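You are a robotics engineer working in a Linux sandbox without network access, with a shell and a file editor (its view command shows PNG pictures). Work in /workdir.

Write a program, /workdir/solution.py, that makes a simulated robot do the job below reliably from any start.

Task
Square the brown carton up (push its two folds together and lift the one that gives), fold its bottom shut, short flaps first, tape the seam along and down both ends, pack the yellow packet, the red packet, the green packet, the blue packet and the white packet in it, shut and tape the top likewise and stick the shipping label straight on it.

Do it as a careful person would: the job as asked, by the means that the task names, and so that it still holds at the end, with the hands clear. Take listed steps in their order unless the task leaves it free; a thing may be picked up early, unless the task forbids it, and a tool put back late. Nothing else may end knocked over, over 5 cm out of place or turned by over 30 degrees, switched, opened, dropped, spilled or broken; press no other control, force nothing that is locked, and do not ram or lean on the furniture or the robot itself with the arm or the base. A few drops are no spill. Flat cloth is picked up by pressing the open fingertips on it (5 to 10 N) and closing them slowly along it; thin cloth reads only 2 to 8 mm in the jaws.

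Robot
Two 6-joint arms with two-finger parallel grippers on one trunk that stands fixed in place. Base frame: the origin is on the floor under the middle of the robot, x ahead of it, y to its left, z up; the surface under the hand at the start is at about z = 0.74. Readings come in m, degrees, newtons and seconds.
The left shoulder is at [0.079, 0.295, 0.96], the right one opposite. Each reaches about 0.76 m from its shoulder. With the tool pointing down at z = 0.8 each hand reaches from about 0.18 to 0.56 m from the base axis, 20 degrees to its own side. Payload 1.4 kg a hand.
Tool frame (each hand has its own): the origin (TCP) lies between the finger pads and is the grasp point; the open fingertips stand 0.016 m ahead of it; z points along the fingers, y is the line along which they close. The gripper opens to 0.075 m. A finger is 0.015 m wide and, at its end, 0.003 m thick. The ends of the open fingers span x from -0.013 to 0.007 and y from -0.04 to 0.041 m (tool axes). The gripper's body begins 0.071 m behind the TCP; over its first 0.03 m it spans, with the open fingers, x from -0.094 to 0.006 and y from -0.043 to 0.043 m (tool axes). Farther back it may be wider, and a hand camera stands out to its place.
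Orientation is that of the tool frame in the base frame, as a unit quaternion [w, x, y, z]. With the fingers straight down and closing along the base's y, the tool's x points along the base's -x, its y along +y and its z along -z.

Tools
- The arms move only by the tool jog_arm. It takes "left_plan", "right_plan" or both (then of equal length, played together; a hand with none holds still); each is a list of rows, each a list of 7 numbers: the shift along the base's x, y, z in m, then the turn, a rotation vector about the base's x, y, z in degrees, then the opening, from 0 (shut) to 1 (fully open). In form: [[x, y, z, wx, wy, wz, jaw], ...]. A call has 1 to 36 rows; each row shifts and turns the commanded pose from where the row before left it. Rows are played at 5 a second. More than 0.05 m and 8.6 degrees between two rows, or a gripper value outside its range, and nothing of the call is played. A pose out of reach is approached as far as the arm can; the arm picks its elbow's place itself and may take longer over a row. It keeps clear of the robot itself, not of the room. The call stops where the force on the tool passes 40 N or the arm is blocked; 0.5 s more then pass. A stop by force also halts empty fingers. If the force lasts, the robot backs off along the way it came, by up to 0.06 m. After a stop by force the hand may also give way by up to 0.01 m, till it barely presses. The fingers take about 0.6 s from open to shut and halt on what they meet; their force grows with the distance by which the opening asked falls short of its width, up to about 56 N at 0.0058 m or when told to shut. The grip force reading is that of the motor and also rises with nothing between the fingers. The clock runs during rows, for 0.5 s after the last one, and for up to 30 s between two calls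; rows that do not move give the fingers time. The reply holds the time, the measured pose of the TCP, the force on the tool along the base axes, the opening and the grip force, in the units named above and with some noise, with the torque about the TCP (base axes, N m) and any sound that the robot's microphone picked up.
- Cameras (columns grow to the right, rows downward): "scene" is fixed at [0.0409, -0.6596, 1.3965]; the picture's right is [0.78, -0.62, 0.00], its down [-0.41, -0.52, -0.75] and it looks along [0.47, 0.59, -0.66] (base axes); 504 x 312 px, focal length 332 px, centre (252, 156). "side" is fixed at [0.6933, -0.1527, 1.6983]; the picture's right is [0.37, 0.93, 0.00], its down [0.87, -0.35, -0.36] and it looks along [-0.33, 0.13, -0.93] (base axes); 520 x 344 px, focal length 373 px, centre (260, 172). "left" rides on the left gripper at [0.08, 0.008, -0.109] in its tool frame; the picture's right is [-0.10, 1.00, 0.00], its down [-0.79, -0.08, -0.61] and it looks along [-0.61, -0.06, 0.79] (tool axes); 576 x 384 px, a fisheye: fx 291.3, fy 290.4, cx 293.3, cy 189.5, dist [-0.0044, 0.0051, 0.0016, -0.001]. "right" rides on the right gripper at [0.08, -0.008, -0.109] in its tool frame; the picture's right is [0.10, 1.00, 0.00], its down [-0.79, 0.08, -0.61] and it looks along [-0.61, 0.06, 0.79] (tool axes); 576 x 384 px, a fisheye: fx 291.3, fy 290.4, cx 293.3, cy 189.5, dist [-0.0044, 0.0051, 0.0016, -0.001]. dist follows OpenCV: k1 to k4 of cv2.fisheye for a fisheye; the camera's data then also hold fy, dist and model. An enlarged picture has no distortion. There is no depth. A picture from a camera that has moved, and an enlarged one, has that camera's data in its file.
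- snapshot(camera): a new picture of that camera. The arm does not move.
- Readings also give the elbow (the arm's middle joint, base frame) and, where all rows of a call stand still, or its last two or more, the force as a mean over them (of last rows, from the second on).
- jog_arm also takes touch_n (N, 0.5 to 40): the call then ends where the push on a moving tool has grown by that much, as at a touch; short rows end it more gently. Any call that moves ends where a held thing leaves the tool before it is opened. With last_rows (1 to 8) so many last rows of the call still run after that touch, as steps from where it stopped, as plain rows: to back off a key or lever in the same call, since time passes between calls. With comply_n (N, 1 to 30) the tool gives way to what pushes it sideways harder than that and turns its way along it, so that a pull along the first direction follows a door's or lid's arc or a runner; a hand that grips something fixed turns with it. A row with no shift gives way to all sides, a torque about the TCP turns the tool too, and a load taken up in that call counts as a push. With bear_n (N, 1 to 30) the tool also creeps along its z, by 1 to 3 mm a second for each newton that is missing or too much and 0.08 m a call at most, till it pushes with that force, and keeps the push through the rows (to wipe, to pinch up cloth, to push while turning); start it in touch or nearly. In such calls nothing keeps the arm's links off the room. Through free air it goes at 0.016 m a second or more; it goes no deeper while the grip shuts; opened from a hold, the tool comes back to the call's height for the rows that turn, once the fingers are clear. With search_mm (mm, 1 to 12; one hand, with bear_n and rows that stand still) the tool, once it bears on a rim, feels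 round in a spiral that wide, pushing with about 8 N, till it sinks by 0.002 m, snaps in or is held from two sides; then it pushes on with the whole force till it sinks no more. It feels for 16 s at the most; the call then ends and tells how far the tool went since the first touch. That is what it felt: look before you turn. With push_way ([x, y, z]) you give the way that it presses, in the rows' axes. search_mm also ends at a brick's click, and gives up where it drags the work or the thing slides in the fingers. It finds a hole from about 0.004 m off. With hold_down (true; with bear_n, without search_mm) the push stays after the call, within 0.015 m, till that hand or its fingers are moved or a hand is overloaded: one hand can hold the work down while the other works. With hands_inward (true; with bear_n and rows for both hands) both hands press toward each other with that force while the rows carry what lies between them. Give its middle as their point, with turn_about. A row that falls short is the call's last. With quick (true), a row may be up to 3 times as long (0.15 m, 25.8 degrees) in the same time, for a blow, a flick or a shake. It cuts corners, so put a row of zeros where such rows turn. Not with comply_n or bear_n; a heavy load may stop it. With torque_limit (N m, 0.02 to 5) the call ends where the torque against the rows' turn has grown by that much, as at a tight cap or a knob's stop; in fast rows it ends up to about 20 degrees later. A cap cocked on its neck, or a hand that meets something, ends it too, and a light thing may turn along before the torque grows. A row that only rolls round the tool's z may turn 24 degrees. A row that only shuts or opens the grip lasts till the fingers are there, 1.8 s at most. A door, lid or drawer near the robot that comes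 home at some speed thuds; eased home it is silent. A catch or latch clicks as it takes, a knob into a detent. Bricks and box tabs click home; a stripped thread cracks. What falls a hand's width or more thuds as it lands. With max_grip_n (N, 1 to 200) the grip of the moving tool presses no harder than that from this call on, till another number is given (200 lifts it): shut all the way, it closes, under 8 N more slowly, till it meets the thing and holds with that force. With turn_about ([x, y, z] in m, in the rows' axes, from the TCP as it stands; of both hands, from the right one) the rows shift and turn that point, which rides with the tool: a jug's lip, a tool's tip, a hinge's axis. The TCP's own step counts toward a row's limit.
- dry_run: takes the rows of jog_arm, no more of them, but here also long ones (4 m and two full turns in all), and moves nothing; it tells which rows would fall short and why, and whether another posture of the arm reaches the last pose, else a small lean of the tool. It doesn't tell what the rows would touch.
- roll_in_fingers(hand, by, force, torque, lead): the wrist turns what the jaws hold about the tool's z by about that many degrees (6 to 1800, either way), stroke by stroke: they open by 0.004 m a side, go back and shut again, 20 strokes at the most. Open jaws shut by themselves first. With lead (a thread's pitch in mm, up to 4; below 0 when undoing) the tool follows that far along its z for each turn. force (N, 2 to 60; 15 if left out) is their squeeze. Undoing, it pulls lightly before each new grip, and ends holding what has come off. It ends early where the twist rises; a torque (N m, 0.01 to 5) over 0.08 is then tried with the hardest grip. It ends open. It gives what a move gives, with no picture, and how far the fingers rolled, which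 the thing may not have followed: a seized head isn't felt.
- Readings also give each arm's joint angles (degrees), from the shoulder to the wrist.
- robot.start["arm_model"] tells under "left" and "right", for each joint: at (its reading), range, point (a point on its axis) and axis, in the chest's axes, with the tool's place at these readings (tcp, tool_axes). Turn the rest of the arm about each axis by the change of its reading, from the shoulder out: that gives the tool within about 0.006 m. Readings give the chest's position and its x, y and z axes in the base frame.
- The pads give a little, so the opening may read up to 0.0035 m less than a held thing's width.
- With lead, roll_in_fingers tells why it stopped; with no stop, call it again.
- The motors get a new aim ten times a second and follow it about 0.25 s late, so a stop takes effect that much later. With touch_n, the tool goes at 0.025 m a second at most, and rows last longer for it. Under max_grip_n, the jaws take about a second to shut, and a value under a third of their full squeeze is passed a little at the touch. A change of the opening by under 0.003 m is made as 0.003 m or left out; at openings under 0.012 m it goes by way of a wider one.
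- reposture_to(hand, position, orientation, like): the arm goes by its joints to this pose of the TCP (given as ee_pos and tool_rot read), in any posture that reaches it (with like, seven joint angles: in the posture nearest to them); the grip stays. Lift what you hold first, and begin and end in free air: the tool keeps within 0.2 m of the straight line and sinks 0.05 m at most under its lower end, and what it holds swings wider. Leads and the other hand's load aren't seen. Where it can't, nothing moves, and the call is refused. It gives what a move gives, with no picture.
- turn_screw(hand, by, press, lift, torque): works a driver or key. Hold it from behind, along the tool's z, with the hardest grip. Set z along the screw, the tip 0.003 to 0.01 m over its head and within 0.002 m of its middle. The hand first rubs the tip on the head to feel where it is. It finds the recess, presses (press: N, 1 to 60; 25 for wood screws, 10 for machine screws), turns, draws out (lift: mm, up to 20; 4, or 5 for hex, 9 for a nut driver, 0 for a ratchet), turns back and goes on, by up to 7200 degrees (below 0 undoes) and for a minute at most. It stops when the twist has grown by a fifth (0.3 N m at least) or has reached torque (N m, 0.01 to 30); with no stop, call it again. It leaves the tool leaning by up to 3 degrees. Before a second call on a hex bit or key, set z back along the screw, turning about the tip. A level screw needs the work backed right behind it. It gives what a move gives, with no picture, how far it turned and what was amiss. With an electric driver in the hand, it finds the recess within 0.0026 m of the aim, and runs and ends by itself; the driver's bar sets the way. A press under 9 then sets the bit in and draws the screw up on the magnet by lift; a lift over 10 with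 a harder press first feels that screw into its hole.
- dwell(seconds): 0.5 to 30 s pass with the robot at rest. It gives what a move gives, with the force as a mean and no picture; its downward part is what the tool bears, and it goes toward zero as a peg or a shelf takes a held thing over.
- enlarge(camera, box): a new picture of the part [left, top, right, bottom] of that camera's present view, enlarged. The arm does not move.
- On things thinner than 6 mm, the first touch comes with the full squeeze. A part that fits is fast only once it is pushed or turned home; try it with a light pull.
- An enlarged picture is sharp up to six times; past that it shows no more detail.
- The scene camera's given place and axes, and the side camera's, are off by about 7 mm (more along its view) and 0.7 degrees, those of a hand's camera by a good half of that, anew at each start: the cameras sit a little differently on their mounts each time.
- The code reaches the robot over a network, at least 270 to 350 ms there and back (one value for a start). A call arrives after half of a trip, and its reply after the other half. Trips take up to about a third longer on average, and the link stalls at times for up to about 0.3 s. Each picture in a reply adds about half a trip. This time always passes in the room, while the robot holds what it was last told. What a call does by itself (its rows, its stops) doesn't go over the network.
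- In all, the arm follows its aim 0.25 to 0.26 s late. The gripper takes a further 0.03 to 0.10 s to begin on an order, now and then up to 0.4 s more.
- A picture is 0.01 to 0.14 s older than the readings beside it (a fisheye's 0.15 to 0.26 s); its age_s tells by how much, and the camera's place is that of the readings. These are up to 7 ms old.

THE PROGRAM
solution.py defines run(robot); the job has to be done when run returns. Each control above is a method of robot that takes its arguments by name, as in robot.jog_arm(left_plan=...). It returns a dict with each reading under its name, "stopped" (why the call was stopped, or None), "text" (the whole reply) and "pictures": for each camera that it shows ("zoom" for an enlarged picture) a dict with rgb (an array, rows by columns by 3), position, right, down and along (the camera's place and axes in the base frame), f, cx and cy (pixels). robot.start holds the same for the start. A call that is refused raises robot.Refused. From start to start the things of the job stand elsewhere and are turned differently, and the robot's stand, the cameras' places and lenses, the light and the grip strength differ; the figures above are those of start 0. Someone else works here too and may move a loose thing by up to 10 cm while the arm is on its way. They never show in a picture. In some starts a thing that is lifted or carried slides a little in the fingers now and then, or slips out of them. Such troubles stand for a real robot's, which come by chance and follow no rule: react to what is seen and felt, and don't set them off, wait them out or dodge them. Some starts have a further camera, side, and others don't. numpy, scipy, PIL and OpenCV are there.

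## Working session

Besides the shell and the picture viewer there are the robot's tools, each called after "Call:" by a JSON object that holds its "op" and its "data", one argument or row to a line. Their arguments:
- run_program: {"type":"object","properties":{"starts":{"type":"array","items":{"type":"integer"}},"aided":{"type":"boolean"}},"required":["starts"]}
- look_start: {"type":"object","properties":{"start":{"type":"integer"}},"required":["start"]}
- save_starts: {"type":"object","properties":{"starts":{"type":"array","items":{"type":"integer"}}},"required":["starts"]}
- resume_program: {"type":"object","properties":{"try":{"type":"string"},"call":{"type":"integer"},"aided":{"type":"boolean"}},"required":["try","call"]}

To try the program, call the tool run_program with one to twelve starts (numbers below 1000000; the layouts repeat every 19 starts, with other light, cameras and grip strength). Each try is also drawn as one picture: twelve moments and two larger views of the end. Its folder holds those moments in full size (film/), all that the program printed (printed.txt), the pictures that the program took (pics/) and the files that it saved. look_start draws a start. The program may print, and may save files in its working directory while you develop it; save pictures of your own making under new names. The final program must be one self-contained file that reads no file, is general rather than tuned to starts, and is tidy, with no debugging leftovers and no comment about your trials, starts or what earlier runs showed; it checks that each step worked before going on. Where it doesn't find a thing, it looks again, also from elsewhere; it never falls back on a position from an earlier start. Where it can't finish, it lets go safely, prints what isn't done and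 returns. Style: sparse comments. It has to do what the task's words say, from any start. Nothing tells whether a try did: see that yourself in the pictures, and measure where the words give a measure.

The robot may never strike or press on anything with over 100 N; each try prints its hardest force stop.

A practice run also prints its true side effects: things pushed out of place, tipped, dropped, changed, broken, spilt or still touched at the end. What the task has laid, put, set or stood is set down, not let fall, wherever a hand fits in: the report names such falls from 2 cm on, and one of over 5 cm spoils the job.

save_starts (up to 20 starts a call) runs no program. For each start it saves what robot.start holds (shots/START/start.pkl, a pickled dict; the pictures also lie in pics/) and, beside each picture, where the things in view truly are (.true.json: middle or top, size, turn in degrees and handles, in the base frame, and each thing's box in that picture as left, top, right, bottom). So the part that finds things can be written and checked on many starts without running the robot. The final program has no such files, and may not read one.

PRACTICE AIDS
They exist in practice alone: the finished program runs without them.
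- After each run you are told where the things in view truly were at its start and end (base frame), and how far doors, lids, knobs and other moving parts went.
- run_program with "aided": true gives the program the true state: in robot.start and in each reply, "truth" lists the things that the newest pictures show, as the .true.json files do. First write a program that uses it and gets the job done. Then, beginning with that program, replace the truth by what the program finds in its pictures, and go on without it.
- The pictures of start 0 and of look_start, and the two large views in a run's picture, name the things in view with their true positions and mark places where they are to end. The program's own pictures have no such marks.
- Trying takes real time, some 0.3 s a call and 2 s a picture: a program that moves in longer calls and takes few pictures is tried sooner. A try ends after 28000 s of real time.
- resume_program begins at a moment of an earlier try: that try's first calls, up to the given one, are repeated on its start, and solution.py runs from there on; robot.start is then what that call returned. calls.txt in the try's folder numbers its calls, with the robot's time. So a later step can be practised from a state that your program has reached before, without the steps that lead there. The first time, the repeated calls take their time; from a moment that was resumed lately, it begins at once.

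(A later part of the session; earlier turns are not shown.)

```bash
cd /workdir; wc -l src/*.py; cat src/things.py
```

```text
   170 src/arm.py
   455 src/carton.py
   215 src/eyes.py
   167 src/geo.py
   148 src/job.py
   265 src/rig.py
   277 src/room.py
   115 src/shapes.py
   192 src/sight.py
   513 src/things.py
  2517 total
from carton import *

# ---------------------------------------------------------------- packets

SLOTS = {  # along and across the carton, roll; the pitch of the tool and where it holds the packet
    'yellow': (0.06, 0.031, 12, 20, 0.024), 'red': (0.06, -0.031, -7, 20, 0.024),
    'green': (-0.042, 0.031, 12, -3, -0.024), 'blue': (-0.042, -0.031, -5, -3, -0.024), 'white': (0.005, 0, 0, 2, 0)}


def approach(T):
    return np.stack([T, hover(T, 0.03)], -3)


def packet_grasp(size, flip=0, pitch=0, along=0.0, deep=0.009, side=0, twist=0):
    return placed(0, 0, 0, flip + twist) @ pose((along, 0, size[2] / 2 - deep), tool(-Z - X * tan(pitch) - Y * tan(side), X))


def packet_load(size, grasp):
    """The packet, and the room that it takes if it slips and swings down."""
    radius = size.min() / 2
    middles = grid(*[np.linspace(radius - s / 2, s / 2 - radius, math.ceil(s / radius) - 1) for s in size])
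    swung = [*grasp[:3, 3] - 2 * abs(grasp[0, 3]) * Z, 0.028]
    return Load(carried(inv(grasp), np.vstack([np.pad(middles, ((0, 0), (0, 1)), constant_values=radius), swung])), 0.8, inv(grasp)[:3, 3])


def lowering(size, held, swung=False):
    """The tool's way down to a packet's place. One that has swung is stood on its far edge and tipped down."""
    if not swung or abs(held[0, 3]) < 0.008:
        return np.array([hover(held, d) for d in (0.05, 0.025, 0)])
    side = np.sign(held[0, 3])
    arc = [pose(apply(about(size * (-side / 2, 0, -0.5), -side * Y, up), held[:3, 3]), held[:3, :3]) for up in (70, 55, 40, 25, 10, 0)]
    return np.array([shifted(arc[0], Z * 0.025), *arc])


class PacketWork:
    def __init__(self, rig, room):
        self.rig, self.room = rig, room
        self.held = self.as_taken = None

    def grasps(self, h, colour, awkward=True):
        """Ways in which this hand can take the packet, the best first: (as it is approached, as it is then held)."""
        size, n = self.room.size[colour], 3 + 2 * awkward
        ways = grid((0, 180), (0, 15, -15, 30, -30, 42, 48, 54)[:n + 3], size[0] * vec(0, 0.25, 0.125)[:2 + awkward],
                    (0.012, 0.009, 0.004), (0, 6, -6, 12, -12)[:n], (0, 12, -12, 21, -21)[:n])
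        G = np.array([packet_grasp(size, *way) for way in ways])
        ease = self.rig.ease(h, approach(self.room.where[colour] @ G), floor=TABLE)
        bite = size[2] / 2 - apply(G, FINGERTIP)[:, 2] - size[1] / 2 * np.abs(G[:, 2, 1])
        cost = np.abs(ways) @ (0, 0.08, 100, 0, 0.4, 0.4) - np.minimum(ease, 9) - 700 * np.minimum(bite, 0.022)
        return [(G[k], packet_grasp(size, *ways[k, :4])) for k in np.argsort(cost) if ease[k] > 6.5 - n and bite[k] > 0.007]

    def gripped(self, h, colour):
        return -0.007 < self.rig.opening(h) - self.room.size[colour][1] < 0.018

    def print_in_fingers(self, play=np.eye(4)):
        h, colour, held = self.held
        top = grid(np.linspace(-0.36, 0.36, 30), np.linspace(-0.38, 0.38, 20), [0.5]) * self.room.size[colour]
        picture = self.room.eyes.take(h)
        return print_at(picture, apply(picture.T @ inv(self.room.eyes.mount[h]) @ play @ inv(held), top))

    def check_hold(self):
        """The print has to show where it did when the packet was taken, but for a little play."""
        h, colour, _ = self.held
        steps = np.linspace(-0.006, 0.006, 7)
        play = np.array([pose((x, y, z), rot(Y, a)) for x, y, z, a in grid(steps, steps[2:5], steps[1:], range(-12, 13, 3))])
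        require(self.gripped(h, colour) and (self.print_in_fingers(play) @ self.as_taken).max() > 0.42, f'the {colour} packet has slipped')

    def free_places(self, colour, region, z=TABLE):
        """Poses on the table at which the packet keeps clear of everything."""
        room, size = self.room, self.room.size[colour]
        x, y, yaw = grid(np.arange(room.edge + 0.04, 0.62, 0.025), np.arange(-0.3, room.wood + 0.11, 0.025), range(0, 360, 20)).T
        places = placed(x, y, z + size[2] / 2, yaw)[region(x, y)]
        rim = apply(places, traced(rectangle(-0.5, 0.5, -0.5, 0.5, 0), 3) * size)
        boxes = self.rig.boxes([colour] + ['carton'] * (z > TABLE))
        clear = np.min([box.distance(rim).min(-1) for box in boxes], 0)
        return places[(clear > 0.022) & (rim[..., 0].min(-1) > room.edge + 0.005)]

    def pick(self, h, colour, grasp, held):
        rig, room = self.rig, self.room
        before = room.where[colour]
        rig.park(OTHER[h])
        rig.travel(h, hover(before @ grasp), STROKE)
        if not room.check(h, colour):
            require(shift_between(before, room.where[colour]) < 0.02, f'the {colour} packet has moved')
            rig.travel(h, hover(before @ grasp))
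        now = room.where[colour]
        G = now @ placed(0, 0, 0, 180 * (now[:3, 0] @ before[:3, 0] < 0)) @ grasp
        rig.move(h, [hover(G, 0.035), G], step=0.015, hold=1)
        rig.grip(h, 0, 13, hold=6)
        if not self.gripped(h, colour):
            room.missing.add(colour)
            raise Trouble(f'the {colour} packet is not in the fingers')
        self.held, rig.load[h] = (h, colour, held), packet_load(room.size[colour], held)
        del rig.things[colour]
        self.as_taken = self.print_in_fingers()
        rig.move(h, rig.arm[h].nearest(hover(G, 0.05), keep=2), step=0.02)

    def set_down(self, place, way, swung=False):
        rig, (h, colour, _) = self.rig, self.held
        way = shifted(place @ way, Z * 0.001)
        rig.travel(h, way[0])
        if not swung:
            self.check_hold()
        rig.move(h, [Press(T, -Z * 3 * swung) for T in way[1:]], step=0.012, hold=1)
        rig.grip(h, 0.072)
        self.held, rig.load[h] = None, Load()
        self.room.put(colour, place)
        rig.move(h, rig.arm[h].nearest(hover(way[-1], 0.06), keep=2))

    def free_hand(self):
        """Sets down the packet that is held, however it hangs, and notes that it has to be looked for."""
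        rig, (h, colour, held) = self.rig, self.held
        place = rig.tool(h) @ inv(held)
        if self.gripped(h, colour):
            places, way = self.free_places(colour, lambda x, y: y > -0.1), lowering(self.room.size[colour], held, True)
            place = self.best_place(h, colour, way, places, norm(places[:, :2, 3] - place[:2, 3]))
            require(place is not None, f'there is no place to set the {colour} packet down')
            self.set_down(place, way, True)
        self.held, rig.load[h] = None, Load()
        self.room.lose(colour, place[:3, 3])

    def best_place(self, h, colour, way, places, cost):
        ease = self.rig.ease(h, places[:, None] @ way, 0.072, [colour], floor=TABLE) if len(places) else np.zeros(0)
        return places[np.argmin(np.where(ease > 5, cost - 0.003 * np.minimum(ease, 15), 9))] if (ease > 5).any() else None

    def move(self, h, colour, places, cost, awkward=True):
        """Takes the packet to the cheapest of these places; False if this hand can't."""
        for grasp, held in self.grasps(h, colour, awkward)[:12]:
            place = self.best_place(h, colour, approach(held), places, cost)
            if place is not None:
                self.pick(h, colour, grasp, held)
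                self.set_down(place, lowering(self.room.size[colour], held))
                return True
        return False

    def fetch(self, colour):
        """The right hand lays a packet from beyond the flat carton on it, for the left."""
        room, flat = self.room, self.room.carton.at(TABLE)
        if room.carton.shear < 80 or room.where[colour][0, 3] < room.carton.x + 0.1:
            return False
        places = self.free_places(colour, lambda x, y: (np.abs(apply(inv(flat), np.c_[x, y, 0 * x])[:, :2]) < (0.15, 0.08)).all(1), TABLE + 0.012)
        return self.move('right', colour, places, norm(places[:, :2, 3] - (0.3, 0.1)))

    def draw_in(self, colour):
        """Drags a packet that is too far off to be taken."""
        top = apply(self.room.where[colour], Z * self.room.size[colour][2] / 2)
        ways = {h: (self.rig.arm[h].base - top) * (1, 1, 0) for h in HANDS}
        h = min(HANDS, key=lambda h: norm(ways[h]))
        require(norm(ways[h]) > 0.55, f'the {colour} packet cannot be moved')
        self.room.drag(h, colour, top, 0.06 * unit(ways[h]))

    def clear_away(self, in_the_way):
        """Moves packets to the left, out of the way and into the left hand's reach."""
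        room = self.room
        for _ in range(12):
            stray = [c for c in COLOURS if in_the_way(room.where[c], room.size[c]) or not self.grasps('left', c, False)]
            if not stray:
                return
            for colour in stray:
                places = self.free_places(colour, lambda x, y: y > -0.05)
                places = places[~in_the_way(places, room.size[colour] + 0.02)]
                xy = places[:, :2, 3]
                cost = norm(xy - room.where[colour][:2, 3]) - 0.5 * xy[:, 1] + np.maximum(xy - (0.5, room.wood + 0.05), 0) @ (1, 3)
                if self.move('left', colour, places, cost, False) or self.fetch(colour) or self.move('left', colour, places, cost):
                    break
            else:
                self.draw_in(max(stray, key=lambda c: room.where[c][0, 3]))
        raise Trouble('the packets cannot be cleared away')

    def slot(self, colour):
        """Where the packet goes in the carton, and how the right hand has to hold it for that."""
        (a, w, roll, pitch, along), size = SLOTS[colour], self.room.size[colour]
        below = max(self.room.size[c][2] for c in COLOURS[:4]) if colour == 'white' else 0
        z = FLOOR + below + (size[2] + size[1] * abs(sin(roll))) / 2
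        return self.room.carton.at(z) @ pose((a, w, 0), rot(X, roll) @ rot(Z, 180)), (pitch, along * size[0] / PACKET[0], 0.008)

    def pack(self, colour):
        rig, room = self.rig, self.room
        style = self.slot(colour)[1]
        if room.carton.covers(room.where[colour][:3, 3]):
            del rig.things[colour]
            return

        def handy(places):
            G = np.array([packet_grasp(room.size[colour], flip, *style) for flip in (0, 180)])
            return G, rig.ease('right', approach(places[..., None, :, :] @ G), 0.07, [colour], floor=TABLE)

        if handy(room.where[colour])[1].max() < 2.5:
            places = self.free_places(colour, lambda x, y: y < 0.2)
            ease = handy(places)[1].max(-1)
            places, ease = places[ease > 7], ease[ease > 7]
            if not self.move('left', colour, places, 0.3 * norm(places[:, :2, 3] - room.where[colour][:2, 3]) - 0.005 * np.minimum(ease, 20)):
                self.make_room(colour)
        G, ease = handy(room.where[colour])
        self.pick('right', colour, G[ease.argmax()], G[ease.argmax()])
        place = self.slot(colour)[0]
        D = place @ packet_grasp(room.size[colour], 0, *style)
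        entry = shifted(D, -room.carton.at(0)[:3, 1] * SLOTS[colour][1] / 2)
        way = [rig.arm['right'].nearest(shifted(entry, Z * (z - entry[2, 3])), 0 * Z, 6) for z in (0.975, 0.91, max(0.85, D[2, 3] + 0.05))]
        way += [shifted(D, Z * 0.035)]
        rig.travel('right', way[0])
        rig.move('right', way[1:3], step=0.02)
        try:
            self.check_hold()
        except Trouble:
            rig.move('right', way[1::-1], step=0.02)
            raise
        rig.move('right', [way[3], shifted(D, Z * 0.002)], step=0.012, hold=1)
        require(self.gripped('right', colour), f'the {colour} packet has slipped')
        rig.grip('right', room.size[colour][1] + 0.008)
        self.held, rig.load['right'] = None, Load()
        room.lose(colour, place[:3, 3])
        rig.move('right', way[::-1], step=0.025)
        require(coloured(room.eyes.take('right'), colour, place, room.size[colour]) > 0.25, f'the {colour} packet is not seen in the carton')
        room.missing.discard(colour)
        del rig.things[colour]

    def make_room(self, colour):
        """Moves the packet that lies nearest to where the hands meet to the far left."""
        room = self.room
        others = sorted((c for c in COLOURS if c != colour and c in self.rig.things), key=lambda c: norm(room.where[c][:2, 3] - (0.33, 0.03)))
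        for other in others:
            places = self.free_places(other, lambda x, y: (y > 0.18) | (x > 0.5))
            if self.move('left', other, places, norm(places[:, :2, 3] - room.where[other][:2, 3])):
                break
        raise Trouble(f'there was no place to hand the {colour} packet over')


# ---------------------------------------------------------------- tape

def gun_grasp(tilt, along, height, camera):
    return pose((along, -0.017, height), tool(vec(sin(tilt), 0, -cos(tilt)), camera))


TURNING, TAPING = gun_grasp(30, -0.052, -0.004, -X), gun_grasp(10, -0.042, -0.007, X)
GUN_GRASPS = (TURNING, TAPING, gun_grasp(45, -0.052, -0.004, -X), gun_grasp(30, -0.045, -0.005, X),
              gun_grasp(-17, -0.06, -0.002, X), gun_grasp(-12, -0.055, -0.004, -X))
STROKES = {  # the roller along the seam and above the rim, the gun's lean, the forces on the end wall and on the top
    'ready': [(0.18, 0.035, -3)],
    'right end': [(0.165, -0.052, -3), (0.14, -0.052, -3), *[(0.136, z, -3, 6.5) for z in (-0.052, -0.052, -0.01, -0.01)],
                  (0.137, -0.01, -3), (0.139, 0.016, -3)],
    'right half': [(0.118, 0.018, -2), (0.116, 0.013, 0, 0, 7), (0.116, 0.013, 0, 0, 7), (-0.01, 0.013, 0, 1, 7)],
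    'left half': [*[(-0.01 - 0.1 * s, 0.013, 48 * s, 1, 7) for s in np.linspace(0, 1, 13)], (-0.125, 0.012, 48, 1, 3), (-0.142, 0.008, 48)],
    'corner': [(-0.146, -0.013, 48)] * 2,
    'wide corner': [(-0.154, -0.005, 48), (-0.154, -0.018, 48), (-0.154, -0.018, 48)],
    'left end': [(-0.136, z, 48, -5.5) for z in (-0.013, -0.013, -0.059, -0.059)],
    'cut': [(-0.136, -0.057, lean, -5) for lean in (42, 36, 30, 24, 24)] + [(-0.15, -0.055, 30), (-0.17, -0.04, 30)],
    'away': [(-0.17, 0.04, 30), (-0.05, 0.06, 15), (0.1, 0.06, 0)]}
GUN_BALLS = np.array([(*p, 0.03) for p in [*circle(ROLL, 0.028, 6), (0.115, -0.03, 0), (0.128, -0.04, 0), (-0.085, -0.017, 0), (-0.13, -0.017, 0)]])


def gun_load(grasp):
    return Load(carried(inv(grasp), GUN_BALLS), 4.7, apply(inv(grasp), 0.02 * X))


class TapeWork:
    def __init__(self, rig, room):
        self.rig, self.room = rig, room
        self.home = self.rest = self.grasp = None
        self.misses = 0

    def take(self, grasp):
        rig, room = self.rig, self.room
        before = room.where['gun']
        rig.travel('right', shifted(before @ grasp, Z * 0.1), 0.055)
        if not room.check('right', 'gun'):
            require(self.reach(room.where['gun'], grasp) > 1, 'the tape gun has moved')
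            rig.travel('right', shifted(room.where['gun'] @ grasp, Z * 0.08), 0.055)
        G = room.where['gun'] @ grasp
        rig.move('right', shifted(G, Z * 0.045), 0.055)
        rig.move('right', G, step=0.01, hold=1)
        rig.settle('right', G)
        width = rig.grip('right', 0, 200, hold=4)
        require(0.015 < width < 0.03, 'the tape gun is not in the fingers')
        self.home = room.where['gun'] if self.home is None else self.home
        self.grasp, rig.load['right'] = grasp, gun_load(grasp)
        del rig.things['gun']
        if grasp is TAPING:
            self.grasp = pose(grasp[:3, 3], rotv(Y * logr((inv(room.where['gun']) @ rig.tool('right') @ inv(grasp))[:3, :3])) @ grasp[:3, :3])
            self.sight(lambda v: pose(Z * v / 1000))
        rig.move('right', shifted(G, Z * 0.025), step=0.01)

    def put(self, T):
        rig, G = self.rig, T @ self.grasp
        if norm((G - rig.tool('right'))[:3, 3]) > 0.13:
            rig.travel('right', shifted(G, Z * 0.06))
        rig.move('right', shifted(G, Z * 0.025), step=0.015, turn=5)
        rig.move('right', G, step=0.008, hold=1)
        self.grasp, rig.load['right'] = None, Load()
        rig.move('right', G, hold=1)
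        rig.grip('right', 0.055)
        self.room.put('gun', T)
        rig.move('right', rig.arm['right'].nearest(shifted(G, Z * 0.09), keep=2))

    def lift(self):
        """Raises the gun till the roller is well above the carton."""
        rig = self.rig
        height = apply(rig.tool('right') @ inv(self.grasp), ROLLER)[2] - self.room.carton.rim()[2, 3]
        if self.room.carton.near > 80 and -0.08 < height < 0.045:
            rig.move('right', rig.arm['right'].nearest(shifted(rig.tool('right'), Z * (0.05 - height))), step=0.015)

    def free_hand(self):
        """Lays the gun down, or notes that it has been lost."""
        rig = self.rig
        if 0.015 < rig.opening('right') < 0.03:
            self.put(self.rest)
        else:
            self.room.lose('gun', (rig.tool('right') @ inv(self.grasp))[:3, 3])
            self.grasp, rig.load['right'] = None, Load()

    def reach(self, T, grasp):
        return self.rig.ease('right', [shifted(T @ grasp, Z * up) for up in (0, 0.06)], 0.055, ['gun'])

    def bring(self, target):
        """Lays the gun at the target, in several goes if the wrist can't turn so far in one."""
        for _ in range(6):
            gun = self.room.where['gun']
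            if norm((gun - target)[:2, 3]) < 0.012 and angle(gun, target) < 6:
                return
            if norm((gun - target)[:2, 3]) > 0.06 and max(self.reach(gun, grasp) for grasp in GUN_GRASPS) < 2:
                way = apply(target, ROLL) - apply(gun, ROLL)
                self.room.drag('right', 'gun', apply(gun, ROLL + Z * 0.027), way * min(1, 0.14 / norm(way)))
                continue
            ways = [(grasp, blend(gun, target, s)) for s in (1, 0.7, 0.4) for grasp in GUN_GRASPS]
            grasp, T = first_that_fits(ways, lambda way: min(self.reach(gun, way[0]), self.reach(way[1], way[0])), 4, 'move the tape gun')
            self.take(grasp)
            self.put(T)
        raise Trouble('the tape gun cannot be brought to its place')

    def turn_ready(self, keep_off):
        """Turns the gun on the table so that it can be taken for taping, and clear of these spheres."""
        rig, room, gun = self.rig, self.room, self.room.where['gun']
        steps = grid((0, 0.03, -0.03, 0.06, -0.06, 0.1, -0.1), (0, -0.015, -0.03, -0.045, 0.03, 0.06, -0.09), range(-20, 90, 5))
        steps = steps[np.argsort(np.abs(steps) @ (600, 1000, 1))]
        places = [shifted(about(apply(gun, ROLL), Z, turn) @ gun, (dx, dy, 0)) for dx, dy, turn in steps]

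        def ease(T):
            roll = apply(T, ROLL)
            if roll[1] < room.right_edge + 0.04 or roll[0] < room.edge + 0.08 or self.reach(T, TAPING) < 1:
                return -1
            return min(self.reach(T, TURNING), self.reach(T, TAPING), 1000 * box_gap(keep_off, room.parts('gun', T)) + 2,
                       1000 * box_gap(carried(T, GUN_BALLS), rig.boxes(['gun'])) + 4)

        self.rest = first_that_fits(places, ease, 9, 'lay the tape gun ready')
        self.bring(self.rest)

    def turn_back(self):
        self.bring(self.home)

    def sight(self, motion=None):
        """Allows for where the gun sits in the fingers: along its handle, and drooping or else moved as given."""
        gun, pivot = self.rig.tool('right') @ inv(self.grasp), self.grasp[:3, 3]

        def slid(v):
            return (motion(v[0]) if motion else about(pivot, Y, v[0])) @ pose(X * v[1])

        v, quality = fit([self.room.eyes.take('right', False)], lambda v: moved(HUB_SHAPE, gun @ slid(v)), (0, 0), (3, 0.006))
        require(quality > GOOD, 'the tape gun is not in the fingers as it should be')
        self.grasp = inv(slid(v)) @ self.grasp
        require(angle(self.grasp, TAPING) < 12, 'the tape gun has slid in the fingers')

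    def roller(self, carton, a, z, lean, push=0, press=0, aside=0):
        """The gun with its roller's middle at a, z; push is toward the carton's left end."""
        R, rim = rot(-Y, lean) @ np.column_stack([-Z, X, -Y]), carton.rim()
        G = rim @ pose(vec(a, aside - 0.001 * push, z) - R @ ROLLER, R)
        return Press(G @ (TAPING if self.grasp is None else self.grasp), rim[:3, :3] @ vec(-push, 0, -press), apply(G, ROLLER))

    def steady(self, carton, z=0.0, force=0):
        T = carton.rim() @ tip(vec(-0.036, 0.065, z), tool(-Z + level(-70) * tan(27), level(-70)))
        return Press(T, -Z * force)

    def ease(self, carton):
        path = [self.roller(carton, *row) for row in sum(STROKES.values(), [])[::2]]
        return min(self.rig.ease('right', path, 0.022, ['carton', 'gun', *COLOURS], gun_load(TAPING).balls),
                   self.rig.ease('left', [self.steady(carton)], 0, ['carton']))

    def stroke(self, name, aside=0):
        """Plays a stroke and gives what was heard."""
        self.rig.heard.clear()
        step = {'right end': 0.005, 'left end': 0.005, 'away': 0.02, 'ready': 0.015}.get(name, 0.008)
        self.rig.move('right', [self.roller(self.room.carton, *row, aside=aside) for row in STROKES[name]], step=step, turn=4)
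        return ' '.join(self.rig.heard)

    def tape(self):
        """Up the right end, along the seam and down the left end. The tape is heard to rip off the roll as it is laid."""
        rig, room, carton = self.rig, self.room, self.room.carton
        self.take(TAPING)
        ready = self.roller(carton, *STROKES['ready'][0]).T
        rig.travel('right', ready)
        rig.weigh('right', ready)
        for aside in (0, -0.009, 0.009):
            self.sight()
            if self.stroke('right end', aside).count('rip') > 1 and 'rip' in self.stroke('right half', aside):
                break
            self.lift()
            self.stroke('ready')
        else:
            raise Trouble('the tape does not take')
        rig.move('left', backed(rig.tool('left'), 0.04))
        rig.travel('left', self.steady(carton, 0.035).T, 0)
        rig.move('left', [self.steady(carton), self.steady(carton, 0, 10)], step=0.012, turn=3)
        self.sight()
        self.stroke('left half', aside)
        self.stroke('corner', aside)
        if apply(inv(carton.rim()) @ rig.tool('right') @ inv(self.grasp), ROLLER)[2] > -0.006:
            self.stroke('wide corner', aside)
        aside += (0.003, 0.008, -0.004)[self.misses % 3]
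        tail, cut = self.stroke('left end', aside), self.stroke('cut', aside)
        taken = tail.count('rip') > 1 and 'snap' in tail + cut
        self.misses += not taken
        self.stroke('away')
        rig.move('left', [self.steady(carton), backed(self.steady(carton).T, 0.05)], step=0.02)
        self.put(self.rest)
        require(taken, 'the tape does not take on the left end')
        require(room.seam_taped(), 'the tape does not cover the seam')


# ---------------------------------------------------------------- label

def label_grasp(y, z, pitch, twist):
    return pose((0, y, z), rot(X, -pitch) @ rot(Z, twist) @ tool(Y, -X))


def label_place(carton, across):
    return carton.rim() @ placed(0, across, 0, -90)


def laying(place, twist):
    return [place @ label_grasp(y, z, 25, twist) for y, z in ((-0.041, 0.09), (-0.044, 0.045), (-0.048, 0.02), (-0.083, 0.024), (-0.13, 0.07))]


def peeling(label, pitch, twist):
    return [label @ label_grasp(y, z, pitch, twist) for y, z in
            ((-0.11, 0.01), (-0.082, 0), (-0.052, 0), (-0.056, 0.015), (-0.06, 0.04), (-0.06, 0.09))]


class LabelWork:
    def __init__(self, rig, room):
        self.rig, self.room = rig, room
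        self.across = None

    def find(self):
        room = self.room
        if not room.again('label', room.look(['left'] * 2, room.parts('label', room.where['label'])[1].corners(), ignore=['label'])):
            room.hunt('label')

    def best_way(self, carton):
        """How easily the label gets on to a carton that stands there, and the way: pitch, twist, side of the seam."""
        rig, arm, ways = self.rig, self.rig.arm['left'], grid((14, 20, 26), (0, 15, -15, 30, -30), (-0.044, 0.044))
        peel = np.array([peeling(self.room.where['label'], pitch, twist) for pitch, twist, _ in ways])
        lay = np.array([laying(label_place(carton, across), twist) for _, twist, across in ways])
        ease = np.min([rig.ease('left', peel, 0.024, ['label', 'carton'], floor=TABLE), rig.ease('left', lay, 0.014, ['carton']),
                       1000 * box_gap(arm.balls(arm.ik(peel)[0], hand_balls(0.024)), carton.boxes()).min(-1)], 0)
        best = np.argmax(np.minimum(ease, 8) - np.abs(ways) @ (0.02, 0.02, 0))
        return ease[best], ways[best]

    def raised(self, by):
        return self.rig.arm['right'].nearest(shifted(self.rig.tool('right'), Z * by), keep=4)

    def dab(self, place, points):
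        """Presses the label down at these points; the fingertip stays on the last."""
        rig = self.rig
        for x, y in points:
            over = rig.arm['right'].nearest(tip(apply(place, (x, y, 0.04)), self.room.carton.rim()[:3, :3] @ leaning(-15)), keep=8)
            T = shifted(over, -Z * 0.04)
            for _ in range(2):
                with suppress(Trouble):
                    if norm((rig.tool('right') - T)[:3, 3]) > 0.1:
                        rig.travel('right', over, 0)
                    rig.move('right', [self.raised(0.015), shifted(T, Z * 0.015)], 0, step=0.02)
                    rig.move('right', [T, Press(T, -Z * 7)], step=0.008, hold=1)
                    break
            else:
                raise Trouble('the label cannot be pressed down')

    def lay(self):
        """The left hand peels the label off and holds it over the carton while the right tacks it down."""
        rig, room = self.rig, self.room
        pitch, twist, self.across = self.best_way(room.carton)[1]
        place = label_place(room.carton, self.across)
        peel, lay = peeling(room.where['label'], pitch, twist), laying(place, twist)
        rig.park('right')
        rig.travel('left', peel[0], 0.026)
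        rig.move('left', peel[1:3], step=0.008, hold=1)
        rig.grip('left', 0, 20, hold=6)
        rig.move('left', peel[3:], step=0.008)
        rig.load['left'] = Load(carried(inv(label_grasp(-0.052, 0, 0, twist)),
                                        np.array([(x, y, z, 0.02) for x in (-0.02, 0.02) for y, z in ((0, -0.008), (0.035, -0.022))])))
        rig.travel('left', lay[0])
        rig.load['left'] = Load()
        rig.move('left', lay[1:3], step=0.008, hold=1)
        try:
            self.dab(place, [(0, 0.04), (0, 0)])
        finally:
            rig.grip('left', 0.014, hold=4)
        rig.move('left', lay[3], step=0.005, hold=1)
        rig.move('left', lay[4], step=0.02)
        rig.move('right', self.raised(0.04))

    def on_carton(self):
        """Where the label lies on the carton, or None."""
        if self.across is None:
            return None
        place = label_place(self.room.see_carton(), self.across)
        v, quality = fit(self.room.views, lambda v: moved(LABEL_SHAPE[:1], place @ placed(v[0], v[1], 0, v[2])), (0, 0, 0), (0.01, 0.01, 5))
        return place @ placed(v[0], v[1], 0, v[2]) if quality > GOOD else None

    def press_on(self, place):
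        self.rig.park('left')
        self.dab(place, [(0, -0.04), (0.026, -0.044), (0.026, 0), (0.026, 0.044), (-0.026, 0.044), (-0.026, 0), (-0.026, -0.044)])
        self.rig.move('right', self.raised(0.04))
        askew = angle(place, label_place(self.room.carton, 0))
        if askew > 8:
            print(f'The label lies {askew:.0f} degrees askew.')
```

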